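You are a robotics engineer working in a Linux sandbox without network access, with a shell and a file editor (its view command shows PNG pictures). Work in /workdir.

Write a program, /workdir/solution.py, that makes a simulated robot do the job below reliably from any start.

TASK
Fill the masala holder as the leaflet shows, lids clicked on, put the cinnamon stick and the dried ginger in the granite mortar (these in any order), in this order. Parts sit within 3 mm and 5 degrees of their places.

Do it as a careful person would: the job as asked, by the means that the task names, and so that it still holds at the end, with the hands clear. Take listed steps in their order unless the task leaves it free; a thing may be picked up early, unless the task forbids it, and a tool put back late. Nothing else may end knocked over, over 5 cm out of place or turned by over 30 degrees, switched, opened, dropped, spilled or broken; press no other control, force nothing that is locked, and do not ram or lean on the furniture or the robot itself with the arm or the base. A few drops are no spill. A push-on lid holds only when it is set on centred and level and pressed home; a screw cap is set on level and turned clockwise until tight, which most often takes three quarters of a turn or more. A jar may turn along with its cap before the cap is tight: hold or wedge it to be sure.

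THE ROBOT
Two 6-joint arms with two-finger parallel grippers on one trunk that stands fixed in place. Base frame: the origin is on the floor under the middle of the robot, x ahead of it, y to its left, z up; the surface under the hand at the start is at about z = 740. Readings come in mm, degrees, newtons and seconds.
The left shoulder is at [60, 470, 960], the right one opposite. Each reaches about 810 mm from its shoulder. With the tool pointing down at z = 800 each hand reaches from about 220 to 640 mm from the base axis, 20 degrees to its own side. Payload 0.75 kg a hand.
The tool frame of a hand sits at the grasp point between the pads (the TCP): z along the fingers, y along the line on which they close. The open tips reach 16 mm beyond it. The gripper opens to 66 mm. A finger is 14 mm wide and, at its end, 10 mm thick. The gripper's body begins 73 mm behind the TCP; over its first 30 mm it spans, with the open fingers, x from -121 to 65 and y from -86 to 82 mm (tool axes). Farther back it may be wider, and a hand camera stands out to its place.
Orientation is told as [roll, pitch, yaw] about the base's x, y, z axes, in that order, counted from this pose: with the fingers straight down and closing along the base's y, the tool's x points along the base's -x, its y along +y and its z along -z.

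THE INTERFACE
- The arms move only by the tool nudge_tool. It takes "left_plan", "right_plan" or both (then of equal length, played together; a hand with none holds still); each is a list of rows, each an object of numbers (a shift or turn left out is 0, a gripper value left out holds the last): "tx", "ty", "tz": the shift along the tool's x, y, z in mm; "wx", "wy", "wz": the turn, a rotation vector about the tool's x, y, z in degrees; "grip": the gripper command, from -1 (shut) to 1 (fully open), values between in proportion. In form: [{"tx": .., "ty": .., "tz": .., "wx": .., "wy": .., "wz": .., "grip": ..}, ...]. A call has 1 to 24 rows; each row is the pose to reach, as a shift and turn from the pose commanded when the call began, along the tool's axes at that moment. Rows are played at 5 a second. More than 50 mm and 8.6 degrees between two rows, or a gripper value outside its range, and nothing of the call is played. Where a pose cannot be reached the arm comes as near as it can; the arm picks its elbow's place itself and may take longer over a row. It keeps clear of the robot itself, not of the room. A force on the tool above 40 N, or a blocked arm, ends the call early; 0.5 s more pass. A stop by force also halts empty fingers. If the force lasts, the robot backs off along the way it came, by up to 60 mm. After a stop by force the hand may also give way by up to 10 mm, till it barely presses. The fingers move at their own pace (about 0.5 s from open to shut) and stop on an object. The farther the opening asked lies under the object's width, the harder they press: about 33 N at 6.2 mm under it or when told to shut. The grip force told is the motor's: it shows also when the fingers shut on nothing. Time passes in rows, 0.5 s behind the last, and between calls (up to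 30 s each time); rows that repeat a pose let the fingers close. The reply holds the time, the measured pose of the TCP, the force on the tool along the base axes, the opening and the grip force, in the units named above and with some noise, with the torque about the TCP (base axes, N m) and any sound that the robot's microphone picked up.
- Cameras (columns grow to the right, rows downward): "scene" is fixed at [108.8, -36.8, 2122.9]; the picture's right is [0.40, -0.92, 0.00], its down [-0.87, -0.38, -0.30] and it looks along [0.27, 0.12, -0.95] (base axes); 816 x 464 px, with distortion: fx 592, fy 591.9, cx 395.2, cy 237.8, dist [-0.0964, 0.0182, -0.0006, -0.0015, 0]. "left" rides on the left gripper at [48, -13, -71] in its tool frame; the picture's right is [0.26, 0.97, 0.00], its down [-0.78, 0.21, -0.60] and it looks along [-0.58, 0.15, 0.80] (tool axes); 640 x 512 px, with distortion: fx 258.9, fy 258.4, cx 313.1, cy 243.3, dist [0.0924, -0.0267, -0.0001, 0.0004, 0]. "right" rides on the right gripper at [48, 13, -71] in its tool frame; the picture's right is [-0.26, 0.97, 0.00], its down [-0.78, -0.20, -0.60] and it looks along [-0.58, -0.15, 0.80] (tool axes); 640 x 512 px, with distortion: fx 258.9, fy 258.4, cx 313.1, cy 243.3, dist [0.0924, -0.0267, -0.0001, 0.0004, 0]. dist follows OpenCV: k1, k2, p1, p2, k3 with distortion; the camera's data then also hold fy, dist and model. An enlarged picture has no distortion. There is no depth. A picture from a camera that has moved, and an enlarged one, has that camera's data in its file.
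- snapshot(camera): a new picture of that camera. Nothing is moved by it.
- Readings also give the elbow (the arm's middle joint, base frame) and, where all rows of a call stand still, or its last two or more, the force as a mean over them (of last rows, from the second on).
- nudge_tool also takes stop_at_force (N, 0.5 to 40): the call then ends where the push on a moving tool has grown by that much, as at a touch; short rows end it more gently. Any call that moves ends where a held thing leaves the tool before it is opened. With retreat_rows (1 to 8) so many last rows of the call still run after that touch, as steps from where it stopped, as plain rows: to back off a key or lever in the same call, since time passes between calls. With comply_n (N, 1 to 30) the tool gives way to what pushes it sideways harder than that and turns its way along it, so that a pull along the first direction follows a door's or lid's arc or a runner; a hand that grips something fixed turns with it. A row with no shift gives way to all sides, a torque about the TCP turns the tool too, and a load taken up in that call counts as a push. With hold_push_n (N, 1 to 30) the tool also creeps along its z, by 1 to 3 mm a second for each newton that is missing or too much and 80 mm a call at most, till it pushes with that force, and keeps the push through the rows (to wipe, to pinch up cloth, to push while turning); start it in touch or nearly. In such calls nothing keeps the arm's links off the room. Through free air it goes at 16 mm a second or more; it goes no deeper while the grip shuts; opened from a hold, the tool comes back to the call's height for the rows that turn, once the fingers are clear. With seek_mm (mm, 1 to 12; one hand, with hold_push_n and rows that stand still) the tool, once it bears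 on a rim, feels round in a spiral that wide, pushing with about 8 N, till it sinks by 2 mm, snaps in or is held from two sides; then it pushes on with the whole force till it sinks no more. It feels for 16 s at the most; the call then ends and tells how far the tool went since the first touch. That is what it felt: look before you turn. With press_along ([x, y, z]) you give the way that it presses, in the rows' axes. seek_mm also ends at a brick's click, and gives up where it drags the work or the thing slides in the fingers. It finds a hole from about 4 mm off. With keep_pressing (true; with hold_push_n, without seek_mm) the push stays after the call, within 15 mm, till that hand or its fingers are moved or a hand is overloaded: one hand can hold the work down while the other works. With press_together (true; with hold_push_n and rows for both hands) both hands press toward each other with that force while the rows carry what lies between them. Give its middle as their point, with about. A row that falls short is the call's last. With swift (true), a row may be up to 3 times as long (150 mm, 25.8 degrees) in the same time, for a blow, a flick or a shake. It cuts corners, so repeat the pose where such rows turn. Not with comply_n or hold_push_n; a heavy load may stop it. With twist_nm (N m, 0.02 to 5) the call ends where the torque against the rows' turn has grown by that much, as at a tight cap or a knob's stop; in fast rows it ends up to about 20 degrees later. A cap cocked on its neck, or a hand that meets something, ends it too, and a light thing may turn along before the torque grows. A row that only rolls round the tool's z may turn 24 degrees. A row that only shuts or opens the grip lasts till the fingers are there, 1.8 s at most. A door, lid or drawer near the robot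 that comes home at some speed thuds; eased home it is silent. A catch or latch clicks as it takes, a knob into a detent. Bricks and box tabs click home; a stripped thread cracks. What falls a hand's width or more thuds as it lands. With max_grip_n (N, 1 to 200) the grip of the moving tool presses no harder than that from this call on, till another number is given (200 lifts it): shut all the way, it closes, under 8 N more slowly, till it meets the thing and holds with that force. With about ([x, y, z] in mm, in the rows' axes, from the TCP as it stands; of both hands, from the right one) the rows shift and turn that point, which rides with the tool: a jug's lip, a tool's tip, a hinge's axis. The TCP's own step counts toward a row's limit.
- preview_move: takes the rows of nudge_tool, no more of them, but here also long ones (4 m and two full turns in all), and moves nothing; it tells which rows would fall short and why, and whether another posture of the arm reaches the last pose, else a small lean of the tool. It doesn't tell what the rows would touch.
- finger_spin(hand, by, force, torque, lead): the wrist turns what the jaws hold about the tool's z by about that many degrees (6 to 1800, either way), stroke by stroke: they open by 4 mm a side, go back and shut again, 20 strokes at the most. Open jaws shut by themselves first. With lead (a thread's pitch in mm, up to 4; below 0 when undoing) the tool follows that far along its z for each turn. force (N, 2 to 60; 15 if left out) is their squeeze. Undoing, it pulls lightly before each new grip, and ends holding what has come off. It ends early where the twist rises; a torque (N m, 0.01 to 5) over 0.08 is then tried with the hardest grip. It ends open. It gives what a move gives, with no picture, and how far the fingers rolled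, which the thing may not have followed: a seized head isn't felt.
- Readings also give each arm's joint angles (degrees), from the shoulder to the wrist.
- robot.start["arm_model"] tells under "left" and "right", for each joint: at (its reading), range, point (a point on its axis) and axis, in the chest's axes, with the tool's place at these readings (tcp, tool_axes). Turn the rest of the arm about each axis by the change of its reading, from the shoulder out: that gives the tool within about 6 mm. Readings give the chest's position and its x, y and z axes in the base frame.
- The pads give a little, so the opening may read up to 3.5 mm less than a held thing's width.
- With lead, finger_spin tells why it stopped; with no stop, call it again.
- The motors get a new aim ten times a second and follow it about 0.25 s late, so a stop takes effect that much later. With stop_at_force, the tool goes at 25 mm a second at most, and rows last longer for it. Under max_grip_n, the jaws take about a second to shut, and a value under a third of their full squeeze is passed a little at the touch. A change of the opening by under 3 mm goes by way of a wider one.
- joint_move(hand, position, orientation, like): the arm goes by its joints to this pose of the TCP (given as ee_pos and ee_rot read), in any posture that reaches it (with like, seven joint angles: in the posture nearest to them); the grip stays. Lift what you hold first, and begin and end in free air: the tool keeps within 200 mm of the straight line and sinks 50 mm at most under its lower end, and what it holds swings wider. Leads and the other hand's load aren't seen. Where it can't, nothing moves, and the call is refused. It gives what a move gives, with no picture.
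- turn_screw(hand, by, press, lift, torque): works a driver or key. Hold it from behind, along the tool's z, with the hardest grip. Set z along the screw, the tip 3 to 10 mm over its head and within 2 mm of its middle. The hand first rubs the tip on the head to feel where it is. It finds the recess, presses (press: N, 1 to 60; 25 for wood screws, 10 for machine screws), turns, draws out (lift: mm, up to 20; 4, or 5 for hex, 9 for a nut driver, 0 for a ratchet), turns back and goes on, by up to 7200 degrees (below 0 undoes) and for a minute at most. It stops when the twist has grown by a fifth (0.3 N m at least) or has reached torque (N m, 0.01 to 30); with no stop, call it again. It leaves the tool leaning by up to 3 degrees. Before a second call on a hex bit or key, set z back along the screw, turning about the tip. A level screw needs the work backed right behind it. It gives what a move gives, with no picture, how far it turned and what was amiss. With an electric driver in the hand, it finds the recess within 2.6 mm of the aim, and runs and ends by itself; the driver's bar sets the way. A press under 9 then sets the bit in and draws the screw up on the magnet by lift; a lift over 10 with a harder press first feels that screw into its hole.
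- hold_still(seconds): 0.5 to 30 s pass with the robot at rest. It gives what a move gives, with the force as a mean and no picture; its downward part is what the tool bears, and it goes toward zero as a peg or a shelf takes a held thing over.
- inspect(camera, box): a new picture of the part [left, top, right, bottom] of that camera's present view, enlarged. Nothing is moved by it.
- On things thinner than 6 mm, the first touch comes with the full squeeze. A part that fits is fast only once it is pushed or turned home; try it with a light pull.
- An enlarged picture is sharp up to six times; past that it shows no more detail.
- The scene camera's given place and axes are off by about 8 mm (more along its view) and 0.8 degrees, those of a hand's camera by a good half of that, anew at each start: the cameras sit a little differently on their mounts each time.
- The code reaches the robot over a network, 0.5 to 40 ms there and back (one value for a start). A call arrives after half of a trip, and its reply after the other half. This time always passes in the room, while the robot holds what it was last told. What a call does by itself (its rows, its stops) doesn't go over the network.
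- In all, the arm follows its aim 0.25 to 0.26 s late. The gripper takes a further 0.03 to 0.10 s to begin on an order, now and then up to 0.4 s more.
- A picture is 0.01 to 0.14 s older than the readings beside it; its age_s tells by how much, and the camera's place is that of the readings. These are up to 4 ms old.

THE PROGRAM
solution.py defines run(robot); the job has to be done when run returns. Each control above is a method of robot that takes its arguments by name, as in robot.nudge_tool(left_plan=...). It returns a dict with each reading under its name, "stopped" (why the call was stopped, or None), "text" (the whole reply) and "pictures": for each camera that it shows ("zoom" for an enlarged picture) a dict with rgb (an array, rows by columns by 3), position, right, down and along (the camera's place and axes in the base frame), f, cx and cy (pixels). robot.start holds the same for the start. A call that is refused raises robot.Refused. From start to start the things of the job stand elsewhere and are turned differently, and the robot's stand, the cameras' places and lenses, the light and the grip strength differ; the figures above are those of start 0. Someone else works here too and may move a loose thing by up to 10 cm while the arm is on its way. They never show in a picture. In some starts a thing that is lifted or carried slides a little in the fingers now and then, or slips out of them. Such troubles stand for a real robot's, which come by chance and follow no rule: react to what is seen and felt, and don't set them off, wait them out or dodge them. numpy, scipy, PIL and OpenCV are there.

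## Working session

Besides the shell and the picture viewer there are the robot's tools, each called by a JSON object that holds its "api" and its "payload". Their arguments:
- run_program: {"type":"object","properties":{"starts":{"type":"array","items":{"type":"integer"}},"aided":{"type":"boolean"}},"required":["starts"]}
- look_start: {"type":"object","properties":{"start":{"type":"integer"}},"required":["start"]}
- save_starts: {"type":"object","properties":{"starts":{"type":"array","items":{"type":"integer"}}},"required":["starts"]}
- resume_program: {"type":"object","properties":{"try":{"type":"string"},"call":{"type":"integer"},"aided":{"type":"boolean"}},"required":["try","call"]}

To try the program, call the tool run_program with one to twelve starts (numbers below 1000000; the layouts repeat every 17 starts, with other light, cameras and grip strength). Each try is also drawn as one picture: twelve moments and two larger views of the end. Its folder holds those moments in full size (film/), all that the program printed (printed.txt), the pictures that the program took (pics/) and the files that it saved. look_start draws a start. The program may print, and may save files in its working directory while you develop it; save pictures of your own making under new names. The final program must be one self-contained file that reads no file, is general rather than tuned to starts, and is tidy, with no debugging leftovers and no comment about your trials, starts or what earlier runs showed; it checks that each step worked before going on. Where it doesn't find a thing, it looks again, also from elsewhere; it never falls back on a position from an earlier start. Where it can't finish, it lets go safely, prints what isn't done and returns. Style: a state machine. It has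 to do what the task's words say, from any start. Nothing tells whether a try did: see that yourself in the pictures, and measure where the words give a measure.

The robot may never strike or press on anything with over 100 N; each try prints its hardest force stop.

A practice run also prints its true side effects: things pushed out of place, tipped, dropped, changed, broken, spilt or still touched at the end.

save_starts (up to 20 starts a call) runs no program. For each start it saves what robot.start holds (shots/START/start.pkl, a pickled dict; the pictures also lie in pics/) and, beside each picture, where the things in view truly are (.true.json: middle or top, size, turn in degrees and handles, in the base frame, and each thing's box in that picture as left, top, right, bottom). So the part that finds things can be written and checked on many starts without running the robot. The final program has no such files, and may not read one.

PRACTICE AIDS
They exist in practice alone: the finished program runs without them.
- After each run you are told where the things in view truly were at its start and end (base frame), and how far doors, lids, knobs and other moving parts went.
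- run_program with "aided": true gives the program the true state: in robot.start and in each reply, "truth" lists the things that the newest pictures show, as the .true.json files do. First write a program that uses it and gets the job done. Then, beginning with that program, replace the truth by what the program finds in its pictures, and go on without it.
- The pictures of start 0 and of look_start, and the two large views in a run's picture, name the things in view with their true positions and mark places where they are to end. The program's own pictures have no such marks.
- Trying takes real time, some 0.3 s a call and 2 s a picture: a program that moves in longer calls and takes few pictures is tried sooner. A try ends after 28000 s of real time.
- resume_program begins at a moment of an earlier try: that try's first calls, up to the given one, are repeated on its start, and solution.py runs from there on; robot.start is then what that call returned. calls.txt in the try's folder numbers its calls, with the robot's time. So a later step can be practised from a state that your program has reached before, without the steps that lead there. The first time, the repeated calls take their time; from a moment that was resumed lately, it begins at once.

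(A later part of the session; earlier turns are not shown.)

```bash
cd /workdir && cat src/40_arm.py src/45_sight.py
```

```text
# ---------------------------------------------------------------- the arms

SIDES = {"left": 1, "right": -1}
UPPER_ARM, FOREARM, HAND = np.array([59.5, 0, 300]), 300.0, 199.75
LOWEST_JOINTS = np.array([-170, -95, 22, -150, 12, -165]) * DEG
HIGHEST_JOINTS = np.array([170, 69.7, 170, 150, 122, 165]) * DEG
STIFFNESS = np.array([3.4, 3.4, 3.4, 1.3, 1.3, 1.3]) / DEG
SHOULDER_TORQUE = 13.0


def shoulder(hand):
    return np.array([60.0, 470.0 * SIDES[hand], 960.0])


def chain(hand, joints):
    """The tool's pose, the six joint axes and a point on each of them."""
    base = rot_z(joints[0])
    elbow = shoulder(hand) + base @ rot_y(joints[1]) @ UPPER_ARM
    forearm = base @ rot_y(joints[1] + joints[2])
    wrist = elbow + FOREARM * forearm[:, 2]
    rolled = forearm @ rot_z(joints[3])
    rotation = rolled @ rot_y(joints[4]) @ rot_z(joints[5])
    axes = np.array([UP, base[:, 1], base[:, 1], forearm[:, 2], rolled[:, 1], rotation[:, 2]])
    points = np.array([shoulder(hand), shoulder(hand), elbow, wrist, wrist, wrist])
    return pose(wrist + HAND * rotation[:, 2], rotation), axes, points


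def forward(hand, joints):
    return chain(hand, joints)[0]


def backward(hand, tool, least_elbow=0.0):
    """The joint angles for a tool pose, or for each of a stack; where that is too far, the hand ends nearer the shoulder."""
    x, y, z = (tool[..., :3, 3] - HAND * tool[..., :3, 2] - shoulder(hand)).T
    upper, offset = np.linalg.norm(UPPER_ARM), np.arctan2(UPPER_ARM[0], UPPER_ARM[2])
    bend = np.arccos(np.clip((x * x + y * y + z * z - upper ** 2 - FOREARM ** 2) / (2 * upper * FOREARM), -1, 1))
    bend = np.maximum(bend, least_elbow - offset)
    lean = np.arctan2(np.hypot(x, y), z) - np.arctan2(FOREARM * np.sin(bend), upper + FOREARM * np.cos(bend))
    heading = np.arctan2(y, x)
    ahead, aside, upward = np.moveaxis(tool[..., :3, :3], (-2, -1), (0, 1))
    ahead, aside = np.cos(heading) * ahead + np.sin(heading) * aside, np.cos(heading) * aside - np.sin(heading) * ahead
    cos, sin = np.cos(lean + bend), np.sin(lean + bend)
    across, along = cos * ahead - sin * upward, sin * ahead + cos * upward
    return np.array([heading, lean - offset, bend + offset, np.arctan2(aside[2], across[2]),
                     np.arccos(np.clip(along[2], -1, 1)), np.arctan2(along[1], -along[0])]).T


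def joint_room(joints):
    return np.minimum(joints - LOWEST_JOINTS, HIGHEST_JOINTS - joints).min(-1)


def torques(hand, joints, force, own_weight=True):
    """What the arm's weight and a force (N) on the tool do to each joint, in N m."""
    tool, axes, points = chain(hand, joints)
    loads = [(tool[:3, 3], np.asarray(force, float), 6)]
    if own_weight:
        loads += [(points[1:3].mean(0), -12.8 * UP, 2), (points[2:4].mean(0), -9.8 * UP, 3),
                  (apply(tool, (-10, 0, -120)), -8.8 * UP, 6)]
    return sum((np.cross(place - points, pull) * axes).sum(1) * (np.arange(6) < count) for place, pull, count in loads) / 1000


def overloaded(joints, mass):
    """Whether the shoulder is too weak to lift a thing of this mass (kg) here; it can still hold and lower it."""
    _, lean, bend, roll, wrist, _ = joints.T
    weight, slope = 9.81 * mass, lean + bend
    upper = UPPER_ARM[0] * np.cos(lean) + UPPER_ARM[2] * np.sin(lean)
    hand = np.sin(slope) * np.cos(wrist) + np.cos(slope) * np.sin(wrist) * np.cos(roll)
    torque = upper * (25 + weight) + FOREARM * np.sin(slope) * (13.7 + weight) + HAND * hand * (3.5 + weight)
    return torque / 1000 > SHOULDER_TORQUE


def aimed(azimuth, tilt, roll=0.0):
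    """The tool's rotation with the fingers tilted from straight down toward an azimuth."""
    return rot_z(azimuth) @ rot_y(np.pi - tilt) @ rot_z(roll)


class Calibration:
    """Where the hand and its camera truly are at given joint readings.

    The numbers: six joint offsets, the joints' give under load, a step of the base and one of the camera's seat.
    They are fitted to views (joint angles with the camera's true pose) and to where the camera sees the fingertips.
    """

    EXPECTED = np.r_[np.zeros(6), np.array([0, 0.05, 0.05, 0.5, 0.5, 0]) * DEG, np.zeros(12)]
    SPREAD = np.r_[np.full(6, 2 * DEG), np.array([1e-4, 0.05, 0.05, 0.3, 0.3, 1e-4]) * DEG,
                   spread((15, 15, 3), (0.25, 0.25, 1e-4)), spread(6, 0.45)]

    def __init__(self, hand, mount):
        self.hand, self.given_mount, self.fingertips = hand, mount, None
        self.forget()

    def forget(self):
        self.views = []
        self.adopt(self.EXPECTED)

    def adopt(self, numbers):
        self.numbers = numbers
        self.base = pose(shoulder(self.hand)) @ step(numbers[12:18]) @ pose(-shoulder(self.hand))
        self.from_base = inverse(self.base)
        self.mount = self.given_mount @ step(numbers[18:])

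    def errors(self, joints, load):
        return self.numbers[:6] + self.numbers[6:12] * torques(self.hand, joints, -9.81 * load * UP)

    def tool(self, joints, load=0.0):
        return self.base @ forward(self.hand, joints + self.errors(joints, load))

    def joints(self, tool, load=0.0):
        true = backward(self.hand, self.from_base @ tool, LOWEST_JOINTS[2] + self.numbers[2])
        return true - self.errors(true - self.errors(true, load), load)

    def rough_joints(self, tool):
        return backward(self.hand, self.from_base @ tool) - self.numbers[:6]

    def misses(self, numbers):
        self.adopt(numbers)
        parts = [(numbers - self.EXPECTED) / self.SPREAD]
        parts += [as_step(inverse(self.tool(joints)) @ camera @ inverse(self.mount)) / spread(0.6, 0.17)
                  for joints, camera in self.views]
        if self.fingertips is not None:
            parts.append((apply(self.mount, self.fingertips) - FINGERTIPS) / 0.3)
        return np.concatenate(parts)

    def solve(self):
        """Fit the numbers; gives the worst miss as a multiple of the usual one."""
        numbers = self.numbers
        for _ in range(3):
            misses = self.misses(numbers)
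            slopes = np.array([self.misses(numbers + 1e-3 * nudge) - misses for nudge in np.diag(self.SPREAD)]).T / 1e-3
            numbers = numbers - self.SPREAD * np.linalg.lstsq(slopes, misses, rcond=None)[0]
        return np.abs(self.misses(numbers)[len(numbers):]).max()


class Stopped(Exception):
    """A move ended early."""


def eased(count):
    """Fractions of a way that starts and ends gently."""
    even = np.arange(1, count + 1) / count
    return 0.3 * even + 0.7 * even ** 2 * (3 - 2 * even)


class Arm:
    """One arm. It is commanded joint by joint, so that each joint's friction can be allowed for."""

    def __init__(self, robot, hand):
        self.robot, self.hand, self.side = robot, hand, SIDES[hand]
        self.load, self.sounds, self.in_step = 0.0, [], False
        self.learned, self.mishaps = np.zeros((2, 6)), []
        self.take(robot.start)
        self.commanded = self.reading
        self.model = Calibration(hand, inverse(self.reading) @ Picture.of(robot.start["pictures"][hand]).camera)

    def take(self, reply):
        self.reply = reply
        swing = Rotation.from_euler("xyz", reply[self.hand + "_ee_rot"], degrees=True).as_matrix()
        self.reading = pose(reply[self.hand + "_ee_pos"], swing @ rot_y(np.pi))
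        self.joints = backward(self.hand, self.reading)
        self.opening, self.squeeze = reply[self.hand + "_gripper_width"], reply[self.hand + "_finger_force"]
        self.sounds += re.findall("snap|click|pop", str(reply.get("heard")))

    @property
    def clicked(self):
        """Whether the last that was heard of a lid is that it went on."""
        return bool(self.sounds) and self.sounds[-1] != "pop"

    @property
    def tool(self):
        return self.model.tool(self.joints, self.load)

    @property
    def pinned(self):
        return overloaded(self.joints, self.load)

    @property
    def command(self):
        return backward(self.hand, self.commanded)

    def picture(self):
        picture = Picture.of(self.robot.snapshot(camera=self.hand)["pictures"][self.hand])
        self.reading = picture.camera @ inverse(self.model.given_mount)
        self.joints = backward(self.hand, self.reading)
        picture.camera = self.tool @ self.model.mount
        return picture

    def enlargement(self, box):
        picture = Picture.of(self.robot.inspect(camera=self.hand, box=box)["pictures"]["zoom"])
        picture.camera = self.tool @ self.model.mount @ inverse(self.reading @ self.model.given_mount) @ picture.camera
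        return picture

    def lag(self, joints, direction):
        """By how much the command must lead these joint angles, moving in this direction (-1..1 for each)."""
        load = -9.81 * self.load * UP
        weight, sag = torques(self.hand, joints, load)[1], torques(self.hand, joints, load, own_weight=False) / STIFFNESS
        rising = np.array([0.15, 0.1 - 0.05 * weight, -0.2, 0.1, 0, 0.1]) * DEG + self.learned[1]
        falling = np.array([-0.15, -0.9 - 0.2 * weight, -0.8, -0.1, -0.15, -0.1]) * DEG + self.learned[0]
        return falling + (rising - falling) * (direction + 1) / 2 - sag

    def play(self, commands, opening=None, **options):
        """Play joint commands, one a row."""
        poses, last = [], self.commanded
        for joints in commands:
            goal = forward(self.hand, joints)
            gap = as_step(inverse(last) @ goal)
            count = int(max(np.linalg.norm(gap[:3]) / 49, np.linalg.norm(gap[3:]) / (8.4 * DEG))) + 1
            poses += [between(last, goal, (index + 1) / count) for index in range(count)]
            last = goal
        for first in range(0, len(poses), 24):
            part = poses[first:first + 24]
            steps = [as_step(inverse(self.commanded) @ goal) / spread(1, 1) for goal in part]
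            rows = [dict(zip(("tx", "ty", "tz", "wx", "wy", "wz"), map(float, six))) for six in steps]
            if opening is not None:
                rows[0]["grip"] = float(np.clip(opening / 33 - 1, -1, 1))
            self.take(self.robot.nudge_tool(**{self.hand + "_plan": rows}, **options))
            self.commanded = part[-1]
            trace(self, part, opening)  #DEV
            if self.reply["stopped"]:
                note('    STOP', self.reply['text'][:300].replace('\n', ' | '))  #DEV
                self.commanded, self.in_step = self.reading, False
                raise Stopped(self.reply["stopped"])

    def follow(self, path, free=True, **options):
        """Run through these joint angles, leading each joint by its lag. A move through free air teaches the lag."""
        commands, last, direction = [], self.joints, np.zeros(6)
        for joints in path:
            moving = np.abs(joints - last) > 0.08 * DEG
            if direction[1] < 0 and moving[1] and joints[1] > last[1]:
                commands += commands[-1:]
            direction = np.where(moving, np.sign(joints - last), direction)
            commands.append(joints + self.lag(joints, direction))
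            last = np.where(moving, joints, last)
        self.play(commands, **options)
        keep(what='miss', hand=self.hand, free=free, load=self.load, direction=direction, miss=path[-1] - self.joints, dz=(self.tool - self.model.tool(path[-1], self.load))[:3, 3], joints=self.joints, time=self.reply['time_s'])  #DEV
        if free:
            miss = np.clip(path[-1] - self.joints, -0.5 * DEG, 0.5 * DEG) * [0.3, 0.3, 0.15, 0, 0, 0]
            self.learned += miss * [direction < 0, direction > 0]

    def paced(self, poses, speed):
        """Joint angles, one set a row, for a gentle run through these tool poses at about speed (mm a row)."""
        joints = np.array([self.model.joints(where, self.load) for where in poses])
        shifts = np.linalg.norm(np.diff([where[:3, 3] for where in poses], axis=0), axis=1)
        swings = np.abs(np.diff(joints, axis=0)).max(1) / (0.18 * DEG)
        rows = np.r_[0, np.cumsum(np.maximum(shifts, swings) / speed + 1e-6)]
        times = rows[-1] * eased(int(rows[-1] * 1.3) + 2)
        return list(np.array([np.interp(times, rows, angles) for angles in joints.T]).T)

    def run_along(self, legs, speed, **options):
        self.follow([joints for poses in legs for joints in self.paced(poses, speed)], **options)

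    def glide(self, goal, speed=14, **options):
        """Move the tool along a straight line."""
        self.run_along([[between(self.tool, goal, part) for part in np.linspace(0, 1, 8)]], speed, **options)

    def trim(self, point, target, tolerance=0.5, tries=5):
        """Bring a point of the tool over a target with the wrist alone, the other joints being too coarse for that."""
        for index in range(tries + 1):
            miss = (target - apply(self.tool, point))[:2]
            if np.linalg.norm(miss) < tolerance or index == tries:
                return np.linalg.norm(miss)
            tool, axes, points = chain(self.hand, self.joints)
            slopes = np.cross(axes, apply(tool, point) - points)[3:5, :2].T
            change = np.linalg.solve(slopes.T @ slopes + 30 ** 2 * np.eye(2), slopes.T @ miss)
            self.play([self.command + np.r_[0, 0, 0, np.clip(change, -1.5 * DEG, 1.5 * DEG), 0]])

    def sink(self, depth):
        """Go down by a few mm from where the tool is, keeping whatever the wrist has been trimmed by."""
        lower = self.model.joints(shifted(self.tool, -UP * depth), self.load)
        change, command = lower - self.joints, self.command
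        if change[1] > -0.1 * DEG:
            command[1] = max(command[1], self.joints[1] + self.lag(self.joints, 1)[1])
        else:
            command[1] = self.joints[1] + self.lag(self.joints, -1)[1]
        self.play([command + part * change for part in eased(2 + int(depth / 4))])

    def push(self, newtons):
        """Press down harder by this much."""
        self.play([self.command + torques(self.hand, self.joints, -newtons * UP, own_weight=False) / STIFFNESS])

    def relax(self):
        """Stop pressing on whatever the tool touches."""
        self.play([self.joints + self.lag(self.joints, 0)] * 2)

    def grip(self, opening):
        self.play([self.command] * 2, opening)

    def sweep(self, goal, **options):
        """Go straight to these joint angles."""
        count = int(np.abs(goal - self.joints).max() / (5 * DEG)) + 3
        self.follow([self.joints + part * (goal - self.joints) for part in eased(count)], **options)

    def jump(self, goal):
        """Go to a pose that is given in full, so that the commanded pose is a known one again."""
        angles = Rotation.from_matrix(goal[:3, :3] @ rot_y(np.pi)).as_euler("xyz", degrees=True)
        self.take(self.robot.joint_move(hand=self.hand, position=goal[:3, 3].tolist(), orientation=angles.tolist(),
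                                        like=list(self.reply[self.hand + "_joint angles"])))
        self.commanded, self.in_step = goal, True

    def resync(self):
        if not self.in_step:
            self.jump(shifted(self.reading, 15 * UP))

    def resting(self, heading):
        """Joint angles with the hand high and near the shoulder, turned inward by a heading."""
        return np.array([-heading * self.side, -10 * DEG, 95 * DEG, 0, 90 * DEG, 0])


# ---------------------------------------------------------------- what a hand's camera sees


class Sight:
    """One picture from a hand's camera, in which the holder and the things can be located."""

    def __init__(self, arm, things, held=None):
        self.picture = arm.picture()
        self.tool, self.opening = arm.tool, arm.opening
        self.things = [thing for thing in things if apart(thing.pose, self.tool) < 260]
        self.held = held
        keep(what='sight', picture=(self.picture.focal, self.picture.centre, self.picture.camera, self.picture.distortion), tool=self.tool, opening=self.opening, hand=arm.hand, joints=arm.joints, things=[(t.name, t.pose.copy()) for t in self.things], held=held and (held.name, held.pose.copy()), number=snap_count())  #DEV

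    def solids(self, without=None):
        solids = [(thing.kind.shape, thing.pose) for thing in self.things if thing is not without]
        if self.held is not None and self.held is not without:
            solids.append((self.held.kind.shape, self.tool @ self.held.pose))
        return solids + [(Fingers(self.opening), self.tool)]

    def fingertips(self):
        """The point between the fingertips in the camera's frame, or None."""
        ranges = [np.arange(-14, 15, 2)] * 3 + [[0]] * 3
        fit = search_outline(self.picture, Fingers(self.opening).outline().moved, self.tool, self.tool, spread(6, 0.45),
                             ranges, 4, 4)
        note('    fingers', as_step(inverse(self.tool) @ fit.pose) / spread(1, 1), 'support %.2f %d' % (fit.support, fit.count))  #DEV
        return apply(inverse(self.picture.camera) @ fit.pose, FINGERTIPS) if fit.support > 0.75 else None

    def holder(self, guess, sigma, reach=0, swing=0):
        """Fit the holder; with a reach (mm) and a swing (degrees) it is first searched for that widely."""
        eye = self.picture.camera[:3, 3]
        edge = HOLDER_EDGE.moved(guess)
        near = HOLDER_OUTLINE.moved(guess) + edge[((eye - edge.points) * edge.across).sum(1) > 10]
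        near = near[np.linalg.norm(near.points - eye, axis=1) < 6 * (eye[2] - HOLDER_TOP)]
        visible = unhidden(near, eye, self.solids()).moved(inverse(guess))
        frame = pose(guess[:3, 3])
        if not reach:
            return fit_outline(self.picture, visible.moved, guess, frame, sigma)
        shifts = np.arange(-reach, reach + 1, 3 + reach // 30)
        ranges = [shifts, shifts, np.linspace(-0.4, 0.4, 1 + 2 * (reach // 15)) * reach * (reach >= 15), [0], [0],
                  np.arange(-swing, swing + 0.1, 2) * DEG]
        return search_outline(self.picture, visible.moved, guess, frame, sigma, ranges, 4, 4)

    def thing(self, thing, guess, sigma, reach=0):
        """Fit a thing that lies about; with a reach (mm) it is first searched for that widely."""
        picture = self.picture.halved() if thing.kind.close_up else self.picture
        outline_at = outliner(thing.kind.near, picture, self.solids(thing))
        frame = pose(apply(guess, UP * thing.kind.pivot))
        if not reach:
            return fit_outline(picture, outline_at, guess, frame, sigma)
        shifts = np.arange(-reach, reach + 0.1, 1.5)
        heights = [-8, 0, 8] if sigma[2] > 4 else [0]
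        turns = [np.arange(-4, 5) * each / 2 if each > 10 * DEG else [-each, 0, each] if each > 2 * DEG else [0]
                 for each in sigma[3:]]
        return search_outline(picture, outline_at, guess, frame, sigma, [shifts, shifts, heights, *turns], 3, len(heights) + 2)

    def in_hand(self, point):
        """Fit the held thing, which can slide between the pads and turn about the held point; in the tool's frame."""
        picture = self.picture.halved()
        outline_at = outliner(self.held.kind.near, picture, self.solids(self.held)[-1:])
        frame, guess = self.tool @ pose(apply(self.held.pose, point)), self.tool @ self.held.pose
        best = fit_outline(picture, outline_at, guess, frame, spread((1.5, 0.8, 1.5), (1.2, 2.5, 1)), reaches=(4, 3, 2, 2))
        for reach, swing in ((7.5, 12), (24, 68)):
            shifts, sigma = np.arange(-reach, reach + 0.1, 1.5), spread((reach / 2, 1, reach / 2), (1.5, 0.6 * swing, 1))
            ranges = [shifts, [0], shifts, [0], np.arange(-swing, swing + 1, 4) * DEG, [0]]
            fit = search_outline(picture, outline_at, guess, frame, sigma, ranges)
            if fit.count > 40 and fit.support > 0.6 and fit.strength * fit.visible > 1.25 * best.strength * best.visible:
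                note('      wider', reach, '%.2f %d from %.2f %d' % (fit.support, fit.count, best.support, best.count))  #DEV
                best = fit
        best.pose = inverse(self.tool) @ best.pose
        return best


LOOKOUT = np.array([260.0, 240.0, 1260.0])
ABOVE_FINGERS = [[left, 0, left + 220, 160] for left in (0, 210, 420)]


def lookouts(arm):
    """Tool poses from which the hand's camera, always at one high point, sees the work area strip by strip."""
    for pitch in (31, 52, 72):
        rotation = turn((-12 * DEG * arm.side, 0, 0)) @ rot_y(-pitch * DEG) @ rot_z(np.pi) @ LOOKING_DOWN
        yield pose(LOOKOUT * (1, arm.side, 1), rotation) @ inverse(arm.model.mount)


def viewpoints(arm, terrain):
    """Tool poses from which the hand's camera sees the holder; each differs most from those before it."""
    holder, poses = terrain.world.holder[:3, 3], []
    toward = unit((holder - shoulder(arm.hand)) * [1, 1, 0])
    bearing = np.arctan2(toward[1], toward[0])
    for azimuth, tilt, roll, distance in itertools.product((-40, 0, 40), (-5, 10, 25), (-75, -35, 0, 35, 75), (175, 230, 290)):
        camera = pose(rotation=aimed(bearing + azimuth * DEG, tilt * DEG, roll * DEG)) @ arm.model.mount
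        camera[:3, 3] = holder - 35 * toward - distance * camera[:3, 2]
        tool = camera @ inverse(arm.model.mount)
        if camera[2, 2] < -0.55 and strain(arm, tool) < 2.5 and terrain.hand_clearance(tool, finger_points(WIDE_OPEN)) > 45:
            poses.append(tool)
    poses.sort(key=lambda tool: strain(arm, tool))
    joints = np.array([arm.model.rough_joints(tool) for tool in poses])
    gaps = np.full(len(poses), np.inf)
    for _ in poses:
        index = gaps.argmax()
        yield poses[index]
        gaps = np.minimum(gaps, np.linalg.norm((joints - joints[index]) * [2, 1.5, 1, 1, 1, 0.7], axis=1))
```

```bash
cd /workdir && cat src/50_plan.py
```

```text
# ---------------------------------------------------------------- planning grasps and ways

WIDE_OPEN = 66.0
HOLDER_GYRATION = 130.0
BOARD_TO_WALL = 710.0


def box_points(low, high, spacing=18):
    axes = [np.linspace(a, b, int(np.ceil((b - a) / spacing)) + 1) for a, b in zip(low, high)]
    points = np.array(list(itertools.product(*axes)))
    return points[((points == low) | (points == high)).any(1)]


HAND_BODY = np.vstack([box_points((-32, -86, -110), (36, 82, -70), 23), box_points((30, -26, -103), (65, 26, -84)),
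                       box_points((-121, -30, -140), (-40, 30, -82), 30), box_points((-45, -45, -230), (45, 45, -110), 45)])


def finger_points(opening):
    return np.array([(x * (6.5 + 0.3 * back), side * (opening / 2 + y * max(9, 4 + 0.45 * back)), 16 - back)
                     for back in (0, 8, 16, 24, 34, 44, 56, 70) for x in (-1, 0, 1) for y in (0, 1) for side in (-1, 1)])


class Terrain:
    """What is in the hand's way, as upright columns: each has a place, half sizes, a ring, a radius and a top."""

    def __init__(self, world, things):
        self.world = world
        columns = [(world.holder, (170, 105), 0, 0, HOLDER_TOP - 7), (flat(0, 0, 0), (172, 700), 0, 0, 850)]
        columns += [(post, (0, 0), 0, 5, BOARD_TOP + 12) for post in world.posts]
        for thing in things:
            length, width, height = thing.kind.size
            ring = 40 if thing.name == "mortar" else 0
            top = apply(thing.pose, thing.kind.corners())[:, 2].max()
            columns.append((thing.pose @ pose(UP * height / 2), ((length - width) / 2, 0), ring,
                            width / 2 - ring + height / 2 * np.sin(lean_of(thing.pose)) * thing.kind.round, top))
        places, *rest = zip(*columns)
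        self.centres = np.array([where[:2, 3] for where in places])
        self.cos, self.sin = np.array([rot_z(yaw_of(where))[:2, 0] for where in places]).T
        self.halves, self.rings, self.radii, self.tops = map(np.array, rest)

    def clearance(self, points, but_holder=False):
        """How far the nearest of these points is from the nearest obstacle, beside it or above it."""
        gap = min((points[:, 2] - self.world.clutter[cells_of(points)]).min(), 60)
        low = points[points[:, 2] < self.tops.max() + gap]
        if len(low):
            x, y = (low[:, None, :2] - self.centres).transpose(2, 0, 1)
            along = np.maximum(np.abs(x * self.cos + y * self.sin) - self.halves[:, 0], 0)
            across = np.maximum(np.abs(y * self.cos - x * self.sin) - self.halves[:, 1], 0)
            beside = np.abs(np.hypot(along, across) - self.rings) - self.radii
            gap = min(gap, np.maximum(beside, low[:, 2:] - self.tops)[:, int(but_holder):].min())
        return gap

    def hand_clearance(self, tool, fingers):
        body = apply(tool, HAND_BODY)
        body[:, 2] -= 5
        return min(self.clearance(np.vstack([body, apply(tool, fingers)])), body[:, 2].min() - BOARD_TOP)

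    def working_room(self, tool, fingers):
        """The hand's clearance, also from the wall on the left, with whatever slack is allowed."""
        to_wall = self.world.board[1, 3] + BOARD_TO_WALL - apply(tool, HAND_BODY)[:, 1].max()
        return min(self.hand_clearance(tool, fingers), to_wall) + self.world.slack


@dataclass
class Grip:
    """How a kind is held: the point between the pads, the height of the fingertips, the width there and the opening.

    A thing that is hard to reach may be held higher up, by the fingertips alone; spare tells by how much.
    One that lies about as long as it is wide may also be held endwise.
    """
    point: tuple
    tips: float
    width: float
    opening: float
    spare: float = 0.0
    round: bool = False
    endwise: bool = False

    def poses(self):
        """The tool's poses in the thing's frame, each with how much less sure it is than the plain one."""
        holds = [(tilt, 0, 0) for tilt in TILTS if tilt <= 48 and (tilt >= 0 or not self.round)]
        holds += [(tilt, self.spare, short) for tilt in TILTS for short in (0, 4, 8, 12)
                  if self.spare and 30 + 2.5 * short <= tilt <= 56 + self.spare]
        (x, y, z), poses = self.point, []
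        for (tilt, rise, short), side, azimuth in itertools.product(holds, sorted({y, -y}), [0, np.pi][:2 - self.round]):
            rotation = aimed(azimuth, tilt * DEG)
            depth = 16 - (z - self.tips - rise / 2 - 6 * abs(np.sin(tilt * DEG))) / np.cos(tilt * DEG)
            position = (x - short * np.cos(azimuth), side, z + rise * (0.5 + short / 25)) - depth * rotation[:, 2]
            poses.append((pose(position, rotation), (tilt / 25) ** 2 + 3 * (rise > 0) + short ** 2 / 5))
        for tilt, azimuth in itertools.product((0, 16, 30, 42, 50) * self.endwise, (-90, 90)):
            rotation = aimed(azimuth * DEG, tilt * DEG)
            poses.append((pose(z * UP - 22 * rotation[:, 2], rotation), (tilt / 25) ** 2 + 6))
        return poses


TILTS = (-30, -20, -10, 0, 8, 16, 24, 30, 35, 39, 42, 45, 48, *range(50, 73, 2))
GRIPS = {
    "tin": Grip((0, 0, 35), 18, 44, 64, 16, True),
    "fallen": Grip((8, 0, 22), 12, 48, 66, endwise=True),
    "lid": Grip((0, 0, 8), 0.5, 52, 66, 4, True),
    "mortar": Grip((0, 39.7, 45), 35, 12, 26, 0, True),
    "pestle": Grip((-3, 0, 14.5), 10.5, 28, 42),
    "scoop": Grip((-22, 0, 14), 10, 26, 42),
    "cinnamon": Grip((0, 0, 7.5), 1.5, 14.5, 32, 3),
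    "ginger": Grip((0, 0, 8), 1.5, 17, 34, 3),
}
UNTURNED = [np.eye(4)]
SPINS = [flat(0, 0, 0, angle) for angle in np.arange(0, 360, 10) * DEG]
TIPPED = [spin @ pose(5 * UP, rot_y(12 * DEG)) for spin in SPINS]
HOVER = 70.0


def strain(arm, tool, mass=0.0, lifting=False):
    """How awkward a tool pose, and the hover above it, are for the arm with this mass; infinite where they can't be done."""
    joints = arm.model.rough_joints(tool)
    room = np.minimum(joint_room(joints), joint_room(arm.model.rough_joints(shifted(tool, HOVER * UP))))
    effort = (10 / (np.abs(room) / DEG + 3)) ** 2 + (joints[..., 3] / 1.2) ** 2 + (joints[..., 5] / 2) ** 2
    for mishap in arm.mishaps:
        near = np.linalg.norm(tool[..., :3, 3] - mishap[:3, 3], axis=-1) < 40
        effort += 4 * (near & ((tool[..., :3, :3] * mishap[:3, :3]).sum((-1, -2)) > 1 + 2 * np.cos(12 * DEG)))
    if lifting:
        effort += np.where(overloaded(joints, mass), np.inf, 15 * overloaded(joints, 1.25 * mass))
    return np.where(room > 0, effort + 7 * overloaded(joints, mass), np.inf)


def bearing_of(arm, point):
    x, y, _ = point - shoulder(arm.hand)
    return np.arctan2(y, x)


def drawn_back(arm, tool, up, back):
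    """A tool pose raised and drawn toward the arm's shoulder."""
    return shifted(tool, rot_z(bearing_of(arm, tool[:3, 3])) @ (-back, 0, up))


@dataclass
class Way:
    """One way for an arm to hold a thing at a place; where is the thing's pose, turned to suit it if it may be."""
    effort: float
    arm: Arm
    grasp: np.ndarray
    doubt: float
    where: np.ndarray


def ways(arms, grasps, where, spins, terrain, opening, mass=0.0, lifting=False):
    """For each arm and each of the grasps, the easiest way to hold a thing at this pose."""
    fingers, found = finger_points(opening), []
    for arm in arms:
        bearing = bearing_of(arm, where[:3, 3])
        x, y, _ = aimed(bearing, 55 * DEG)[:, 2] @ where[:3, :3]
        turned = where @ flat(0, 0, 0, np.arctan2(y, x) * (len(spins) > 1)) @ np.array(spins)
        tipping = np.array([15 * lean_of(spin) for spin in spins])
        for grasp, doubt in grasps:
            best = Way(np.inf, arm, grasp, doubt, where)
            tools = turned @ grasp
            camera_behind = tools[:, :3, 0] @ rot_z(bearing)[:, 0] < (-0.3 if doubt > 2.5 and len(spins) > 1 else 0.8)
            efforts = np.where(camera_behind, strain(arm, tools, mass, lifting) + tipping, np.inf)
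            for index in efforts.argsort():
                if efforts[index] >= best.effort:
                    break
                clearance = terrain.working_room(tools[index], fingers) if terrain else np.inf
                effort = efforts[index] + (8 / (clearance + 1)) ** 2 if clearance > 2 else np.inf
                if effort < best.effort:
                    best.effort, best.where = effort, turned[index]
            found.append(best)
    return found


def least(options):
    return min((way.effort + way.doubt for way in options), default=np.inf)


@dataclass(eq=False)
class Seat:
    """Where a thing is to end, in the holder's frame, and how far it slides in to get there."""
    title: str
    name: str
    pose: np.ndarray
    depth: float

    @property
    def kind_name(self):
        return "tin" if self.name in SPICES else self.name

    @property
    def spins(self):
        return SPINS if KINDS[self.kind_name].round or not self.depth else UNTURNED

    def thing(self, holder):
        return Thing(self.name, holder @ self.pose)


STAGES = [
    [Seat(f"{spice} tin in its well", spice, flat(*WELLS[spice], -12), 12) for spice in SPICES],
    [Seat(f"lid on the {spice} tin", "lid", flat(*WELLS[spice], 29.5), 10.5) for spice in SPICES],
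    [Seat("mortar in its recess", "mortar", flat(*MORTAR_RECESS, -12), 12)],
    [Seat("pestle in its slot", "pestle", flat(*PESTLE_SLOT, -12), 9)],
    [Seat("scoop in its slot", "scoop", flat(*SCOOP_SLOT, -12), 11)],
    [Seat(f"{name} in the mortar", name, flat(*MORTAR_RECESS, 20), 0) for name in ("cinnamon", "ginger")],
]
SEATS = list(itertools.chain(*STAGES))

# Places on the holder's top at which one arm can leave the mortar for the other.
MORTAR_STOPOVERS = [flat(x, -30, 0) for x in (-10, 20, 50)]


@dataclass
class Move:
    """One pick and one setting down; with no seat, the thing is only set down at a handier spot."""
    effort: float
    arm: Arm
    thing: Thing
    grasp: np.ndarray
    start: np.ndarray
    end: np.ndarray
    seat: Seat
    holder: np.ndarray

    @property
    def grip_point(self):
        """The point of the thing that is to lie midway between the pads."""
        return apply(self.grasp, apply(inverse(self.grasp), GRIPS[self.thing.kind_name].point) * (1, 0, 1))


@dataclass
class Pull:
    """The shut fingers dip into a hollow of the holder at one pose and draw it along to the other."""
    arm: Arm
    start: np.ndarray
    end: np.ndarray
    holder: np.ndarray


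def easiest(moves):
    return min((move for move in moves if move and move.effort < np.inf), key=lambda move: move.effort, default=None)


class Planner:
    """Chooses the next move from what is known of the world."""

    def __init__(self, arms, world, done):
        self.arms, self.world = arms, world
        self.placed = [seat.thing(world.holder) for seat in done if seat.depth]
        self.left = [seat for seat in SEATS if seat not in done]
        self.due = next((due for due in ([seat for seat in stage if seat not in done] for stage in STAGES) if due), [])

    def terrain(self, *without, more=()):
        return Terrain(self.world, [thing for thing in (*self.world.things, *self.placed, *more) if thing not in without])

    def filled_by_then(self, thing):
        """What else may have been put into the holder when this thing's turn comes."""
        last = max(index for index, stage in enumerate(STAGES) if thing.name in [seat.name for seat in stage])
        return [seat.thing(self.world.holder) for seat in itertools.chain(*STAGES[:last + 1]) if seat.depth and seat in self.left]

    def picks(self, thing, terrain, where=None, spins=SPINS, lifting=True):
        grip = GRIPS[thing.kind_name]
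        return ways(self.arms, grip.poses, thing.pose if where is None else where, spins if grip.round else UNTURNED,
                    terrain, grip.opening, thing.kind.mass, lifting)

    def settings(self, seat, terrain):
        grip = GRIPS[seat.kind_name]
        return ways(self.arms, grip.poses, self.world.holder @ seat.pose, seat.spins, terrain, grip.width + 6,
                    KINDS[seat.kind_name].mass)

    def rightings(self, thing):
        """The ways to stand a fallen tin up on a free spot."""
        grasps = [(RIGHTED @ grasp, 0) for grasp, _ in GRIPS["fallen"].poses]
        options = [ways(self.arms, grasps, spot, SPINS[::2] + TIPPED[::2], self.terrain(thing), GRIPS["fallen"].opening)
                   for spot in self.free_spots(replace(thing, fallen=False))[::2]]
        best = [min(each, key=lambda way: way.effort) for each in zip(*options)]
        return [replace(way, where=way.where @ RIGHTED) for way in best]

    def landing(self, arm, held, places, spins):
        """The easiest way to set a thing down at one of these places as it is held; or None."""
        options = [way for where in places
                   for way in ways([arm], [(inverse(held.pose), 0)], where, spins, self.terrain(), arm.opening + 6)]
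        return min((way for way in options if way.effort < np.inf), key=lambda way: way.effort, default=None)

    def joined(self, thing, picks, settings, seat):
        return easiest(Move(pick.effort + put.effort + pick.doubt, pick.arm, thing, pick.grasp, pick.where, put.where,
                            seat, self.world.holder) for pick, put in zip(picks, settings))

    def free_spots(self, thing, unwanted=lambda where: False):
        """Poses on the board, between the two arms, at which the thing would stand in full view and clear of all else."""
        terrain, spots = self.terrain(thing), []
        half_length, half_width = np.array(BOARD_SIZE) / 2 - thing.kind.size[0] / 2 - 8
        for x, y in itertools.product(np.linspace(-half_length, half_length, 38), np.linspace(-half_width, half_width, 15)):
            where = self.world.board @ flat(x, y, 0)
            gap = terrain.clearance(where[None, :3, 3]) - thing.kind.size[0] / 2
            in_view = self.world.room_in_view[cells_of(where[:3, 3])] > thing.kind.size[0] / 2 + 25
            if gap > 10 and in_view and not unwanted(where):
                spots.append((abs(where[1, 3]) / 20 + where[0, 3] / 20 - min(gap, 25), where))
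        chosen = []
        for _, where in sorted(spots, key=lambda each: each[0]):
            if len(chosen) < 12 and all(apart(where, other) > 50 for other in chosen):
                chosen.append(where)
        yaws = [0] if thing.kind.round else np.arange(0, 360, 30) * DEG
        return [where @ flat(0, 0, 0, yaw) for where in chosen for yaw in yaws]

    def aside(self, thing, seat=None, unwanted=lambda where: False, more_spots=()):
        """The move to a free spot from which the thing will be easiest to take to its seat; the effort is of both."""
        picks = self.picks(thing, self.terrain(thing))
        if least(picks) == np.inf:
            return None
        steep = min(picks, key=lambda way: way.effort + way.doubt).grasp[2, 0] < -0.65 and thing.kind.round
        seat = seat or next(seat for seat in self.left + SEATS if seat.name == thing.name)
        settings = self.rightings(thing) if thing.fallen else self.settings(seat, self.terrain(*self.world.things))
        terrain, moves = self.terrain(thing, more=self.filled_by_then(thing)), []
        for spot in (*self.free_spots(thing, unwanted), *more_spots):
            there = puts = self.picks(thing, terrain, spot)
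            if steep or thing.name == "mortar":
                puts = self.picks(thing, terrain, spot, SPINS + TIPPED * bool(steep), lifting=False)
            first = self.joined(thing, picks, puts, None)
            second = self.joined(thing, there, settings, seat)
            if first:
                first.effort += 3 + (second.effort if second else 100)
                moves.append(first)
        return easiest(moves)

    def delivery(self, things, seat):
        """The move of one of these things to the seat, or toward it where that is much easier."""
        fallen = things[0].fallen
        settings = self.rightings(things[0]) if fallen else self.settings(seat, self.terrain(*things))
        picks = {thing: self.picks(thing, self.terrain(thing)) for thing in things}
        direct = easiest(self.joined(thing, picks[thing], settings, None if fallen else seat) for thing in things)
        if least(settings) == np.inf or direct and direct.effort < 7:
            return direct
        stopovers = [self.world.holder @ where for where in MORTAR_STOPOVERS if seat.name == "mortar"]
        detour = self.aside(min(things, key=lambda each: least(picks[each])), seat, more_spots=stopovers)
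        return easiest([direct, detour if detour and detour.effort < 100 else None])

    def unblocking(self, thing):
        """The move that takes away a neighbour which hampers the grasp of this thing."""
        hampered = least(self.picks(thing, self.terrain(thing)))
        near = sorted((other for other in self.world.things if other is not thing and apart(other.pose, thing.pose) < 170),
                      key=lambda other: apart(other.pose, thing.pose))
        for count, other in enumerate(near * int(hampered > 10), 1):
            if least(self.picks(thing, self.terrain(thing, *near[:count]))) < hampered - 8:
                move = self.aside(other, unwanted=lambda where: apart(where, thing.pose) < 150)
                if move:
                    return move
        return None

    def urgent(self, thing):
        """Whether a thing lies on the holder, or so close behind it that the filled holder would be in the way."""
        if not within(self.world.holder, HOLDER_SIZE, thing.pose[:3, 3], -130):
            return False
        now, then = (least(self.picks(thing, self.terrain(*self.world.things, more=more)))
                     for more in ((), self.filled_by_then(thing)))
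        return within(self.world.holder, HOLDER_SIZE, thing.pose[:3, 3]) or then > now + 4

    def room_for(self, pull):
        """A move that takes a thing out of the holder's way, or None."""
        def crowds(where):
            return within(pull.holder, HOLDER_SIZE, where[:3, 3], -55)

        things = [thing for thing in self.world.things if crowds(thing.pose) and thing.name != "pestle"]
        return next(filter(None, (self.aside(thing, unwanted=crowds) for thing in things)), None)

    def next_move(self):
        """Urgent things go first; then the seats that are hardest to reach, since the nearer ones would screen them."""
        seats = sorted(self.due, key=lambda seat: -least(self.settings(seat, None)))
        for thing in filter(self.urgent, self.world.things):
            seat = next((seat for seat in seats if seat.name == thing.name), None)
            move = self.unblocking(thing) or seat and self.delivery([thing], seat) or self.aside(thing)
            if move:
                return move
        hampered = []
        for seat in seats:
            things = self.world.named(seat.name)
            move = things and self.delivery(things, seat)
            if move and least(self.picks(move.thing, self.terrain(move.thing))) < 10:
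                return move
            hampered.append((things, move or None))
        for things, _ in hampered:
            for move in filter(None, map(self.unblocking, things)):
                return move
        return easiest(move for _, move in hampered)

    def awkwardness(self, holder):
        """How far beyond comfort the seats that are left would lie with the holder at this pose."""
        world, total = copy.copy(self.world), 0.0
        world.holder = holder
        for seat in (seat for seat in self.left if seat.depth):
            terrain = Terrain(world, [other.thing(holder) for other in SEATS[:SEATS.index(seat)] if other.name != "lid"])
            where, grip, efforts = holder @ seat.pose, GRIPS[seat.kind_name], []
            for arm in self.arms:
                spin = flat(0, 0, 0, (bearing_of(arm, where[:3, 3]) - yaw_of(where)) * grip.round)
                efforts.append(least(ways([arm], grip.poses, where, [spin], None if grip.round else terrain, grip.width + 6)))
            total += np.clip(min(efforts) - 8, 0, 30) + min(*efforts, 8) / 8
        return total

    def pull(self):
        """A pull that brings the seats within easy reach and leaves the holder near its first place; or None."""
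        world, terrain = self.world, Terrain(self.world, [])
        best, chosen = self.awkwardness(world.holder) - 5, None
        edge = rectangle(np.zeros(3), *HOLDER_SIZE, spacing=12).points - 18 * UP

        def strayed(holder):
            return max(apart(holder, world.first_holder) / 44, abs(yaw_of(inverse(world.first_holder) @ holder)) / (20 * DEG))

        hollows = [(seat.pose[:3, 3] * [1, 1, 0], 35.5 if seat.name == "mortar" else 23.5)
                   for seat in self.left if seat.kind_name in ("tin", "mortar") and best > 4]
        for (centre, radius), angle in itertools.product(hollows, np.arange(0, 360, 12) * DEG):
            way, holder, length = rot_z(angle)[:, 0], world.holder, 0
            while length < 57 and way @ holder[:3, :3] @ centre > 0:
                ahead = dragged(holder, centre, way * 3)
                if strayed(ahead) > max(strayed(holder), 1) or terrain.clearance(apply(ahead, edge), but_holder=True) < 15:
                    break
                holder, length = ahead, length + 3
            if length > 8 and (score := self.awkwardness(holder)) < best:
                if dip := self.dip(apply(world.holder, centre), way, radius, length):
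                    best, chosen = score, Pull(*dip, holder)
        return chosen

    def dip(self, centre, way, radius, length):
        """The easiest arm and its two poses for a pull by this length with the fingers in the hollow at this centre."""
        options, terrain = [(np.inf, None)], self.terrain()
        for arm, tilt in itertools.product(self.arms, (0, 10, 20)):
            rotation = aimed(bearing_of(arm, centre), tilt * DEG)
            start = pose(centre - 11 * UP - 16 * rotation[:, 2], rotation)
            end = shifted(start, way * (length + radius - np.abs(way @ rotation[:, :2]) @ (6.8, 7)))
            if all(terrain.hand_clearance(shifted(tool, 11 * UP), finger_points(0)) > 3 for tool in (start, end)):
                options.append((strain(arm, start) + strain(arm, end) + tilt / 10, (arm, start, end)))
        return min(options, key=lambda each: each[0])[1]


def dragged(holder, point, shift):
    """Where the holder slides to when a point of it is drawn a little way."""
    lever = holder[:3, :3] @ point
    swing = np.cross(lever, shift)[2] / (HOLDER_GYRATION ** 2 + lever @ lever)
    return pose(holder[:3, 3] + shift - swing * np.cross(UP, lever), rot_z(swing) @ holder[:3, :3])


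def route(arm, goal, terrain, held=None):
    """Legs of tool poses that lead up, across and down to a goal, no higher than need be.

    held is the thing in the hand, with its pose in the tool's frame; it is kept as level as it is at both ends.
    """
    start = arm.tool
    first, last = arm.model.joints(start), arm.model.joints(goal)
    parts = np.linspace(0, 1, 3 + int(np.abs(last - first)[:3].max() / (1.5 * DEG) + np.abs(last - first).max() / (8 * DEG)))
    across = [arm.model.tool(first + part * (last - first)) for part in parts]
    points = finger_points(WIDE_OPEN if held is None else arm.opening)
    for part, where in zip(parts, across):
        where[2, 3] = start[2, 3] + part * (goal[2, 3] - start[2, 3])
        if held is not None:
            upward = unit(start[2, :3] + part * (goal[2, :3] - start[2, :3]))
            where[:3, :3] = turn(np.cross(where[:3, :3] @ upward, UP)) @ where[:3, :3]
    if held is not None:
        points = np.vstack([points, *(apply(held.pose, held.kind.corners() * (part, part, 1)) for part in (0, 0.5, 1))])
    margin = 22 if held is None else 28

    def clear(where):
        low = apply(where, points)
        return min(terrain.hand_clearance(where, points), (low[:, 2] - terrain.world.surface(low)).min()) > margin

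    height = 0.0
    for where in across:
        while not clear(shifted(where, UP * max(height - where[2, 3], 0))) and height < 1100:
            height = max(height, where[2, 3]) + 4
    across = [shifted(where, UP * max(height - where[2, 3], 0)) for where in across]
    legs = [[between(start, across[0], part) for part in np.linspace(0, 1, 6)], across,
            [between(across[-1], goal, part) for part in np.linspace(0, 1, 6)]]
    return [leg for leg in legs if np.abs(as_step(inverse(leg[0]) @ leg[-1]) / spread(1, 0.5)).max() > 1]
```

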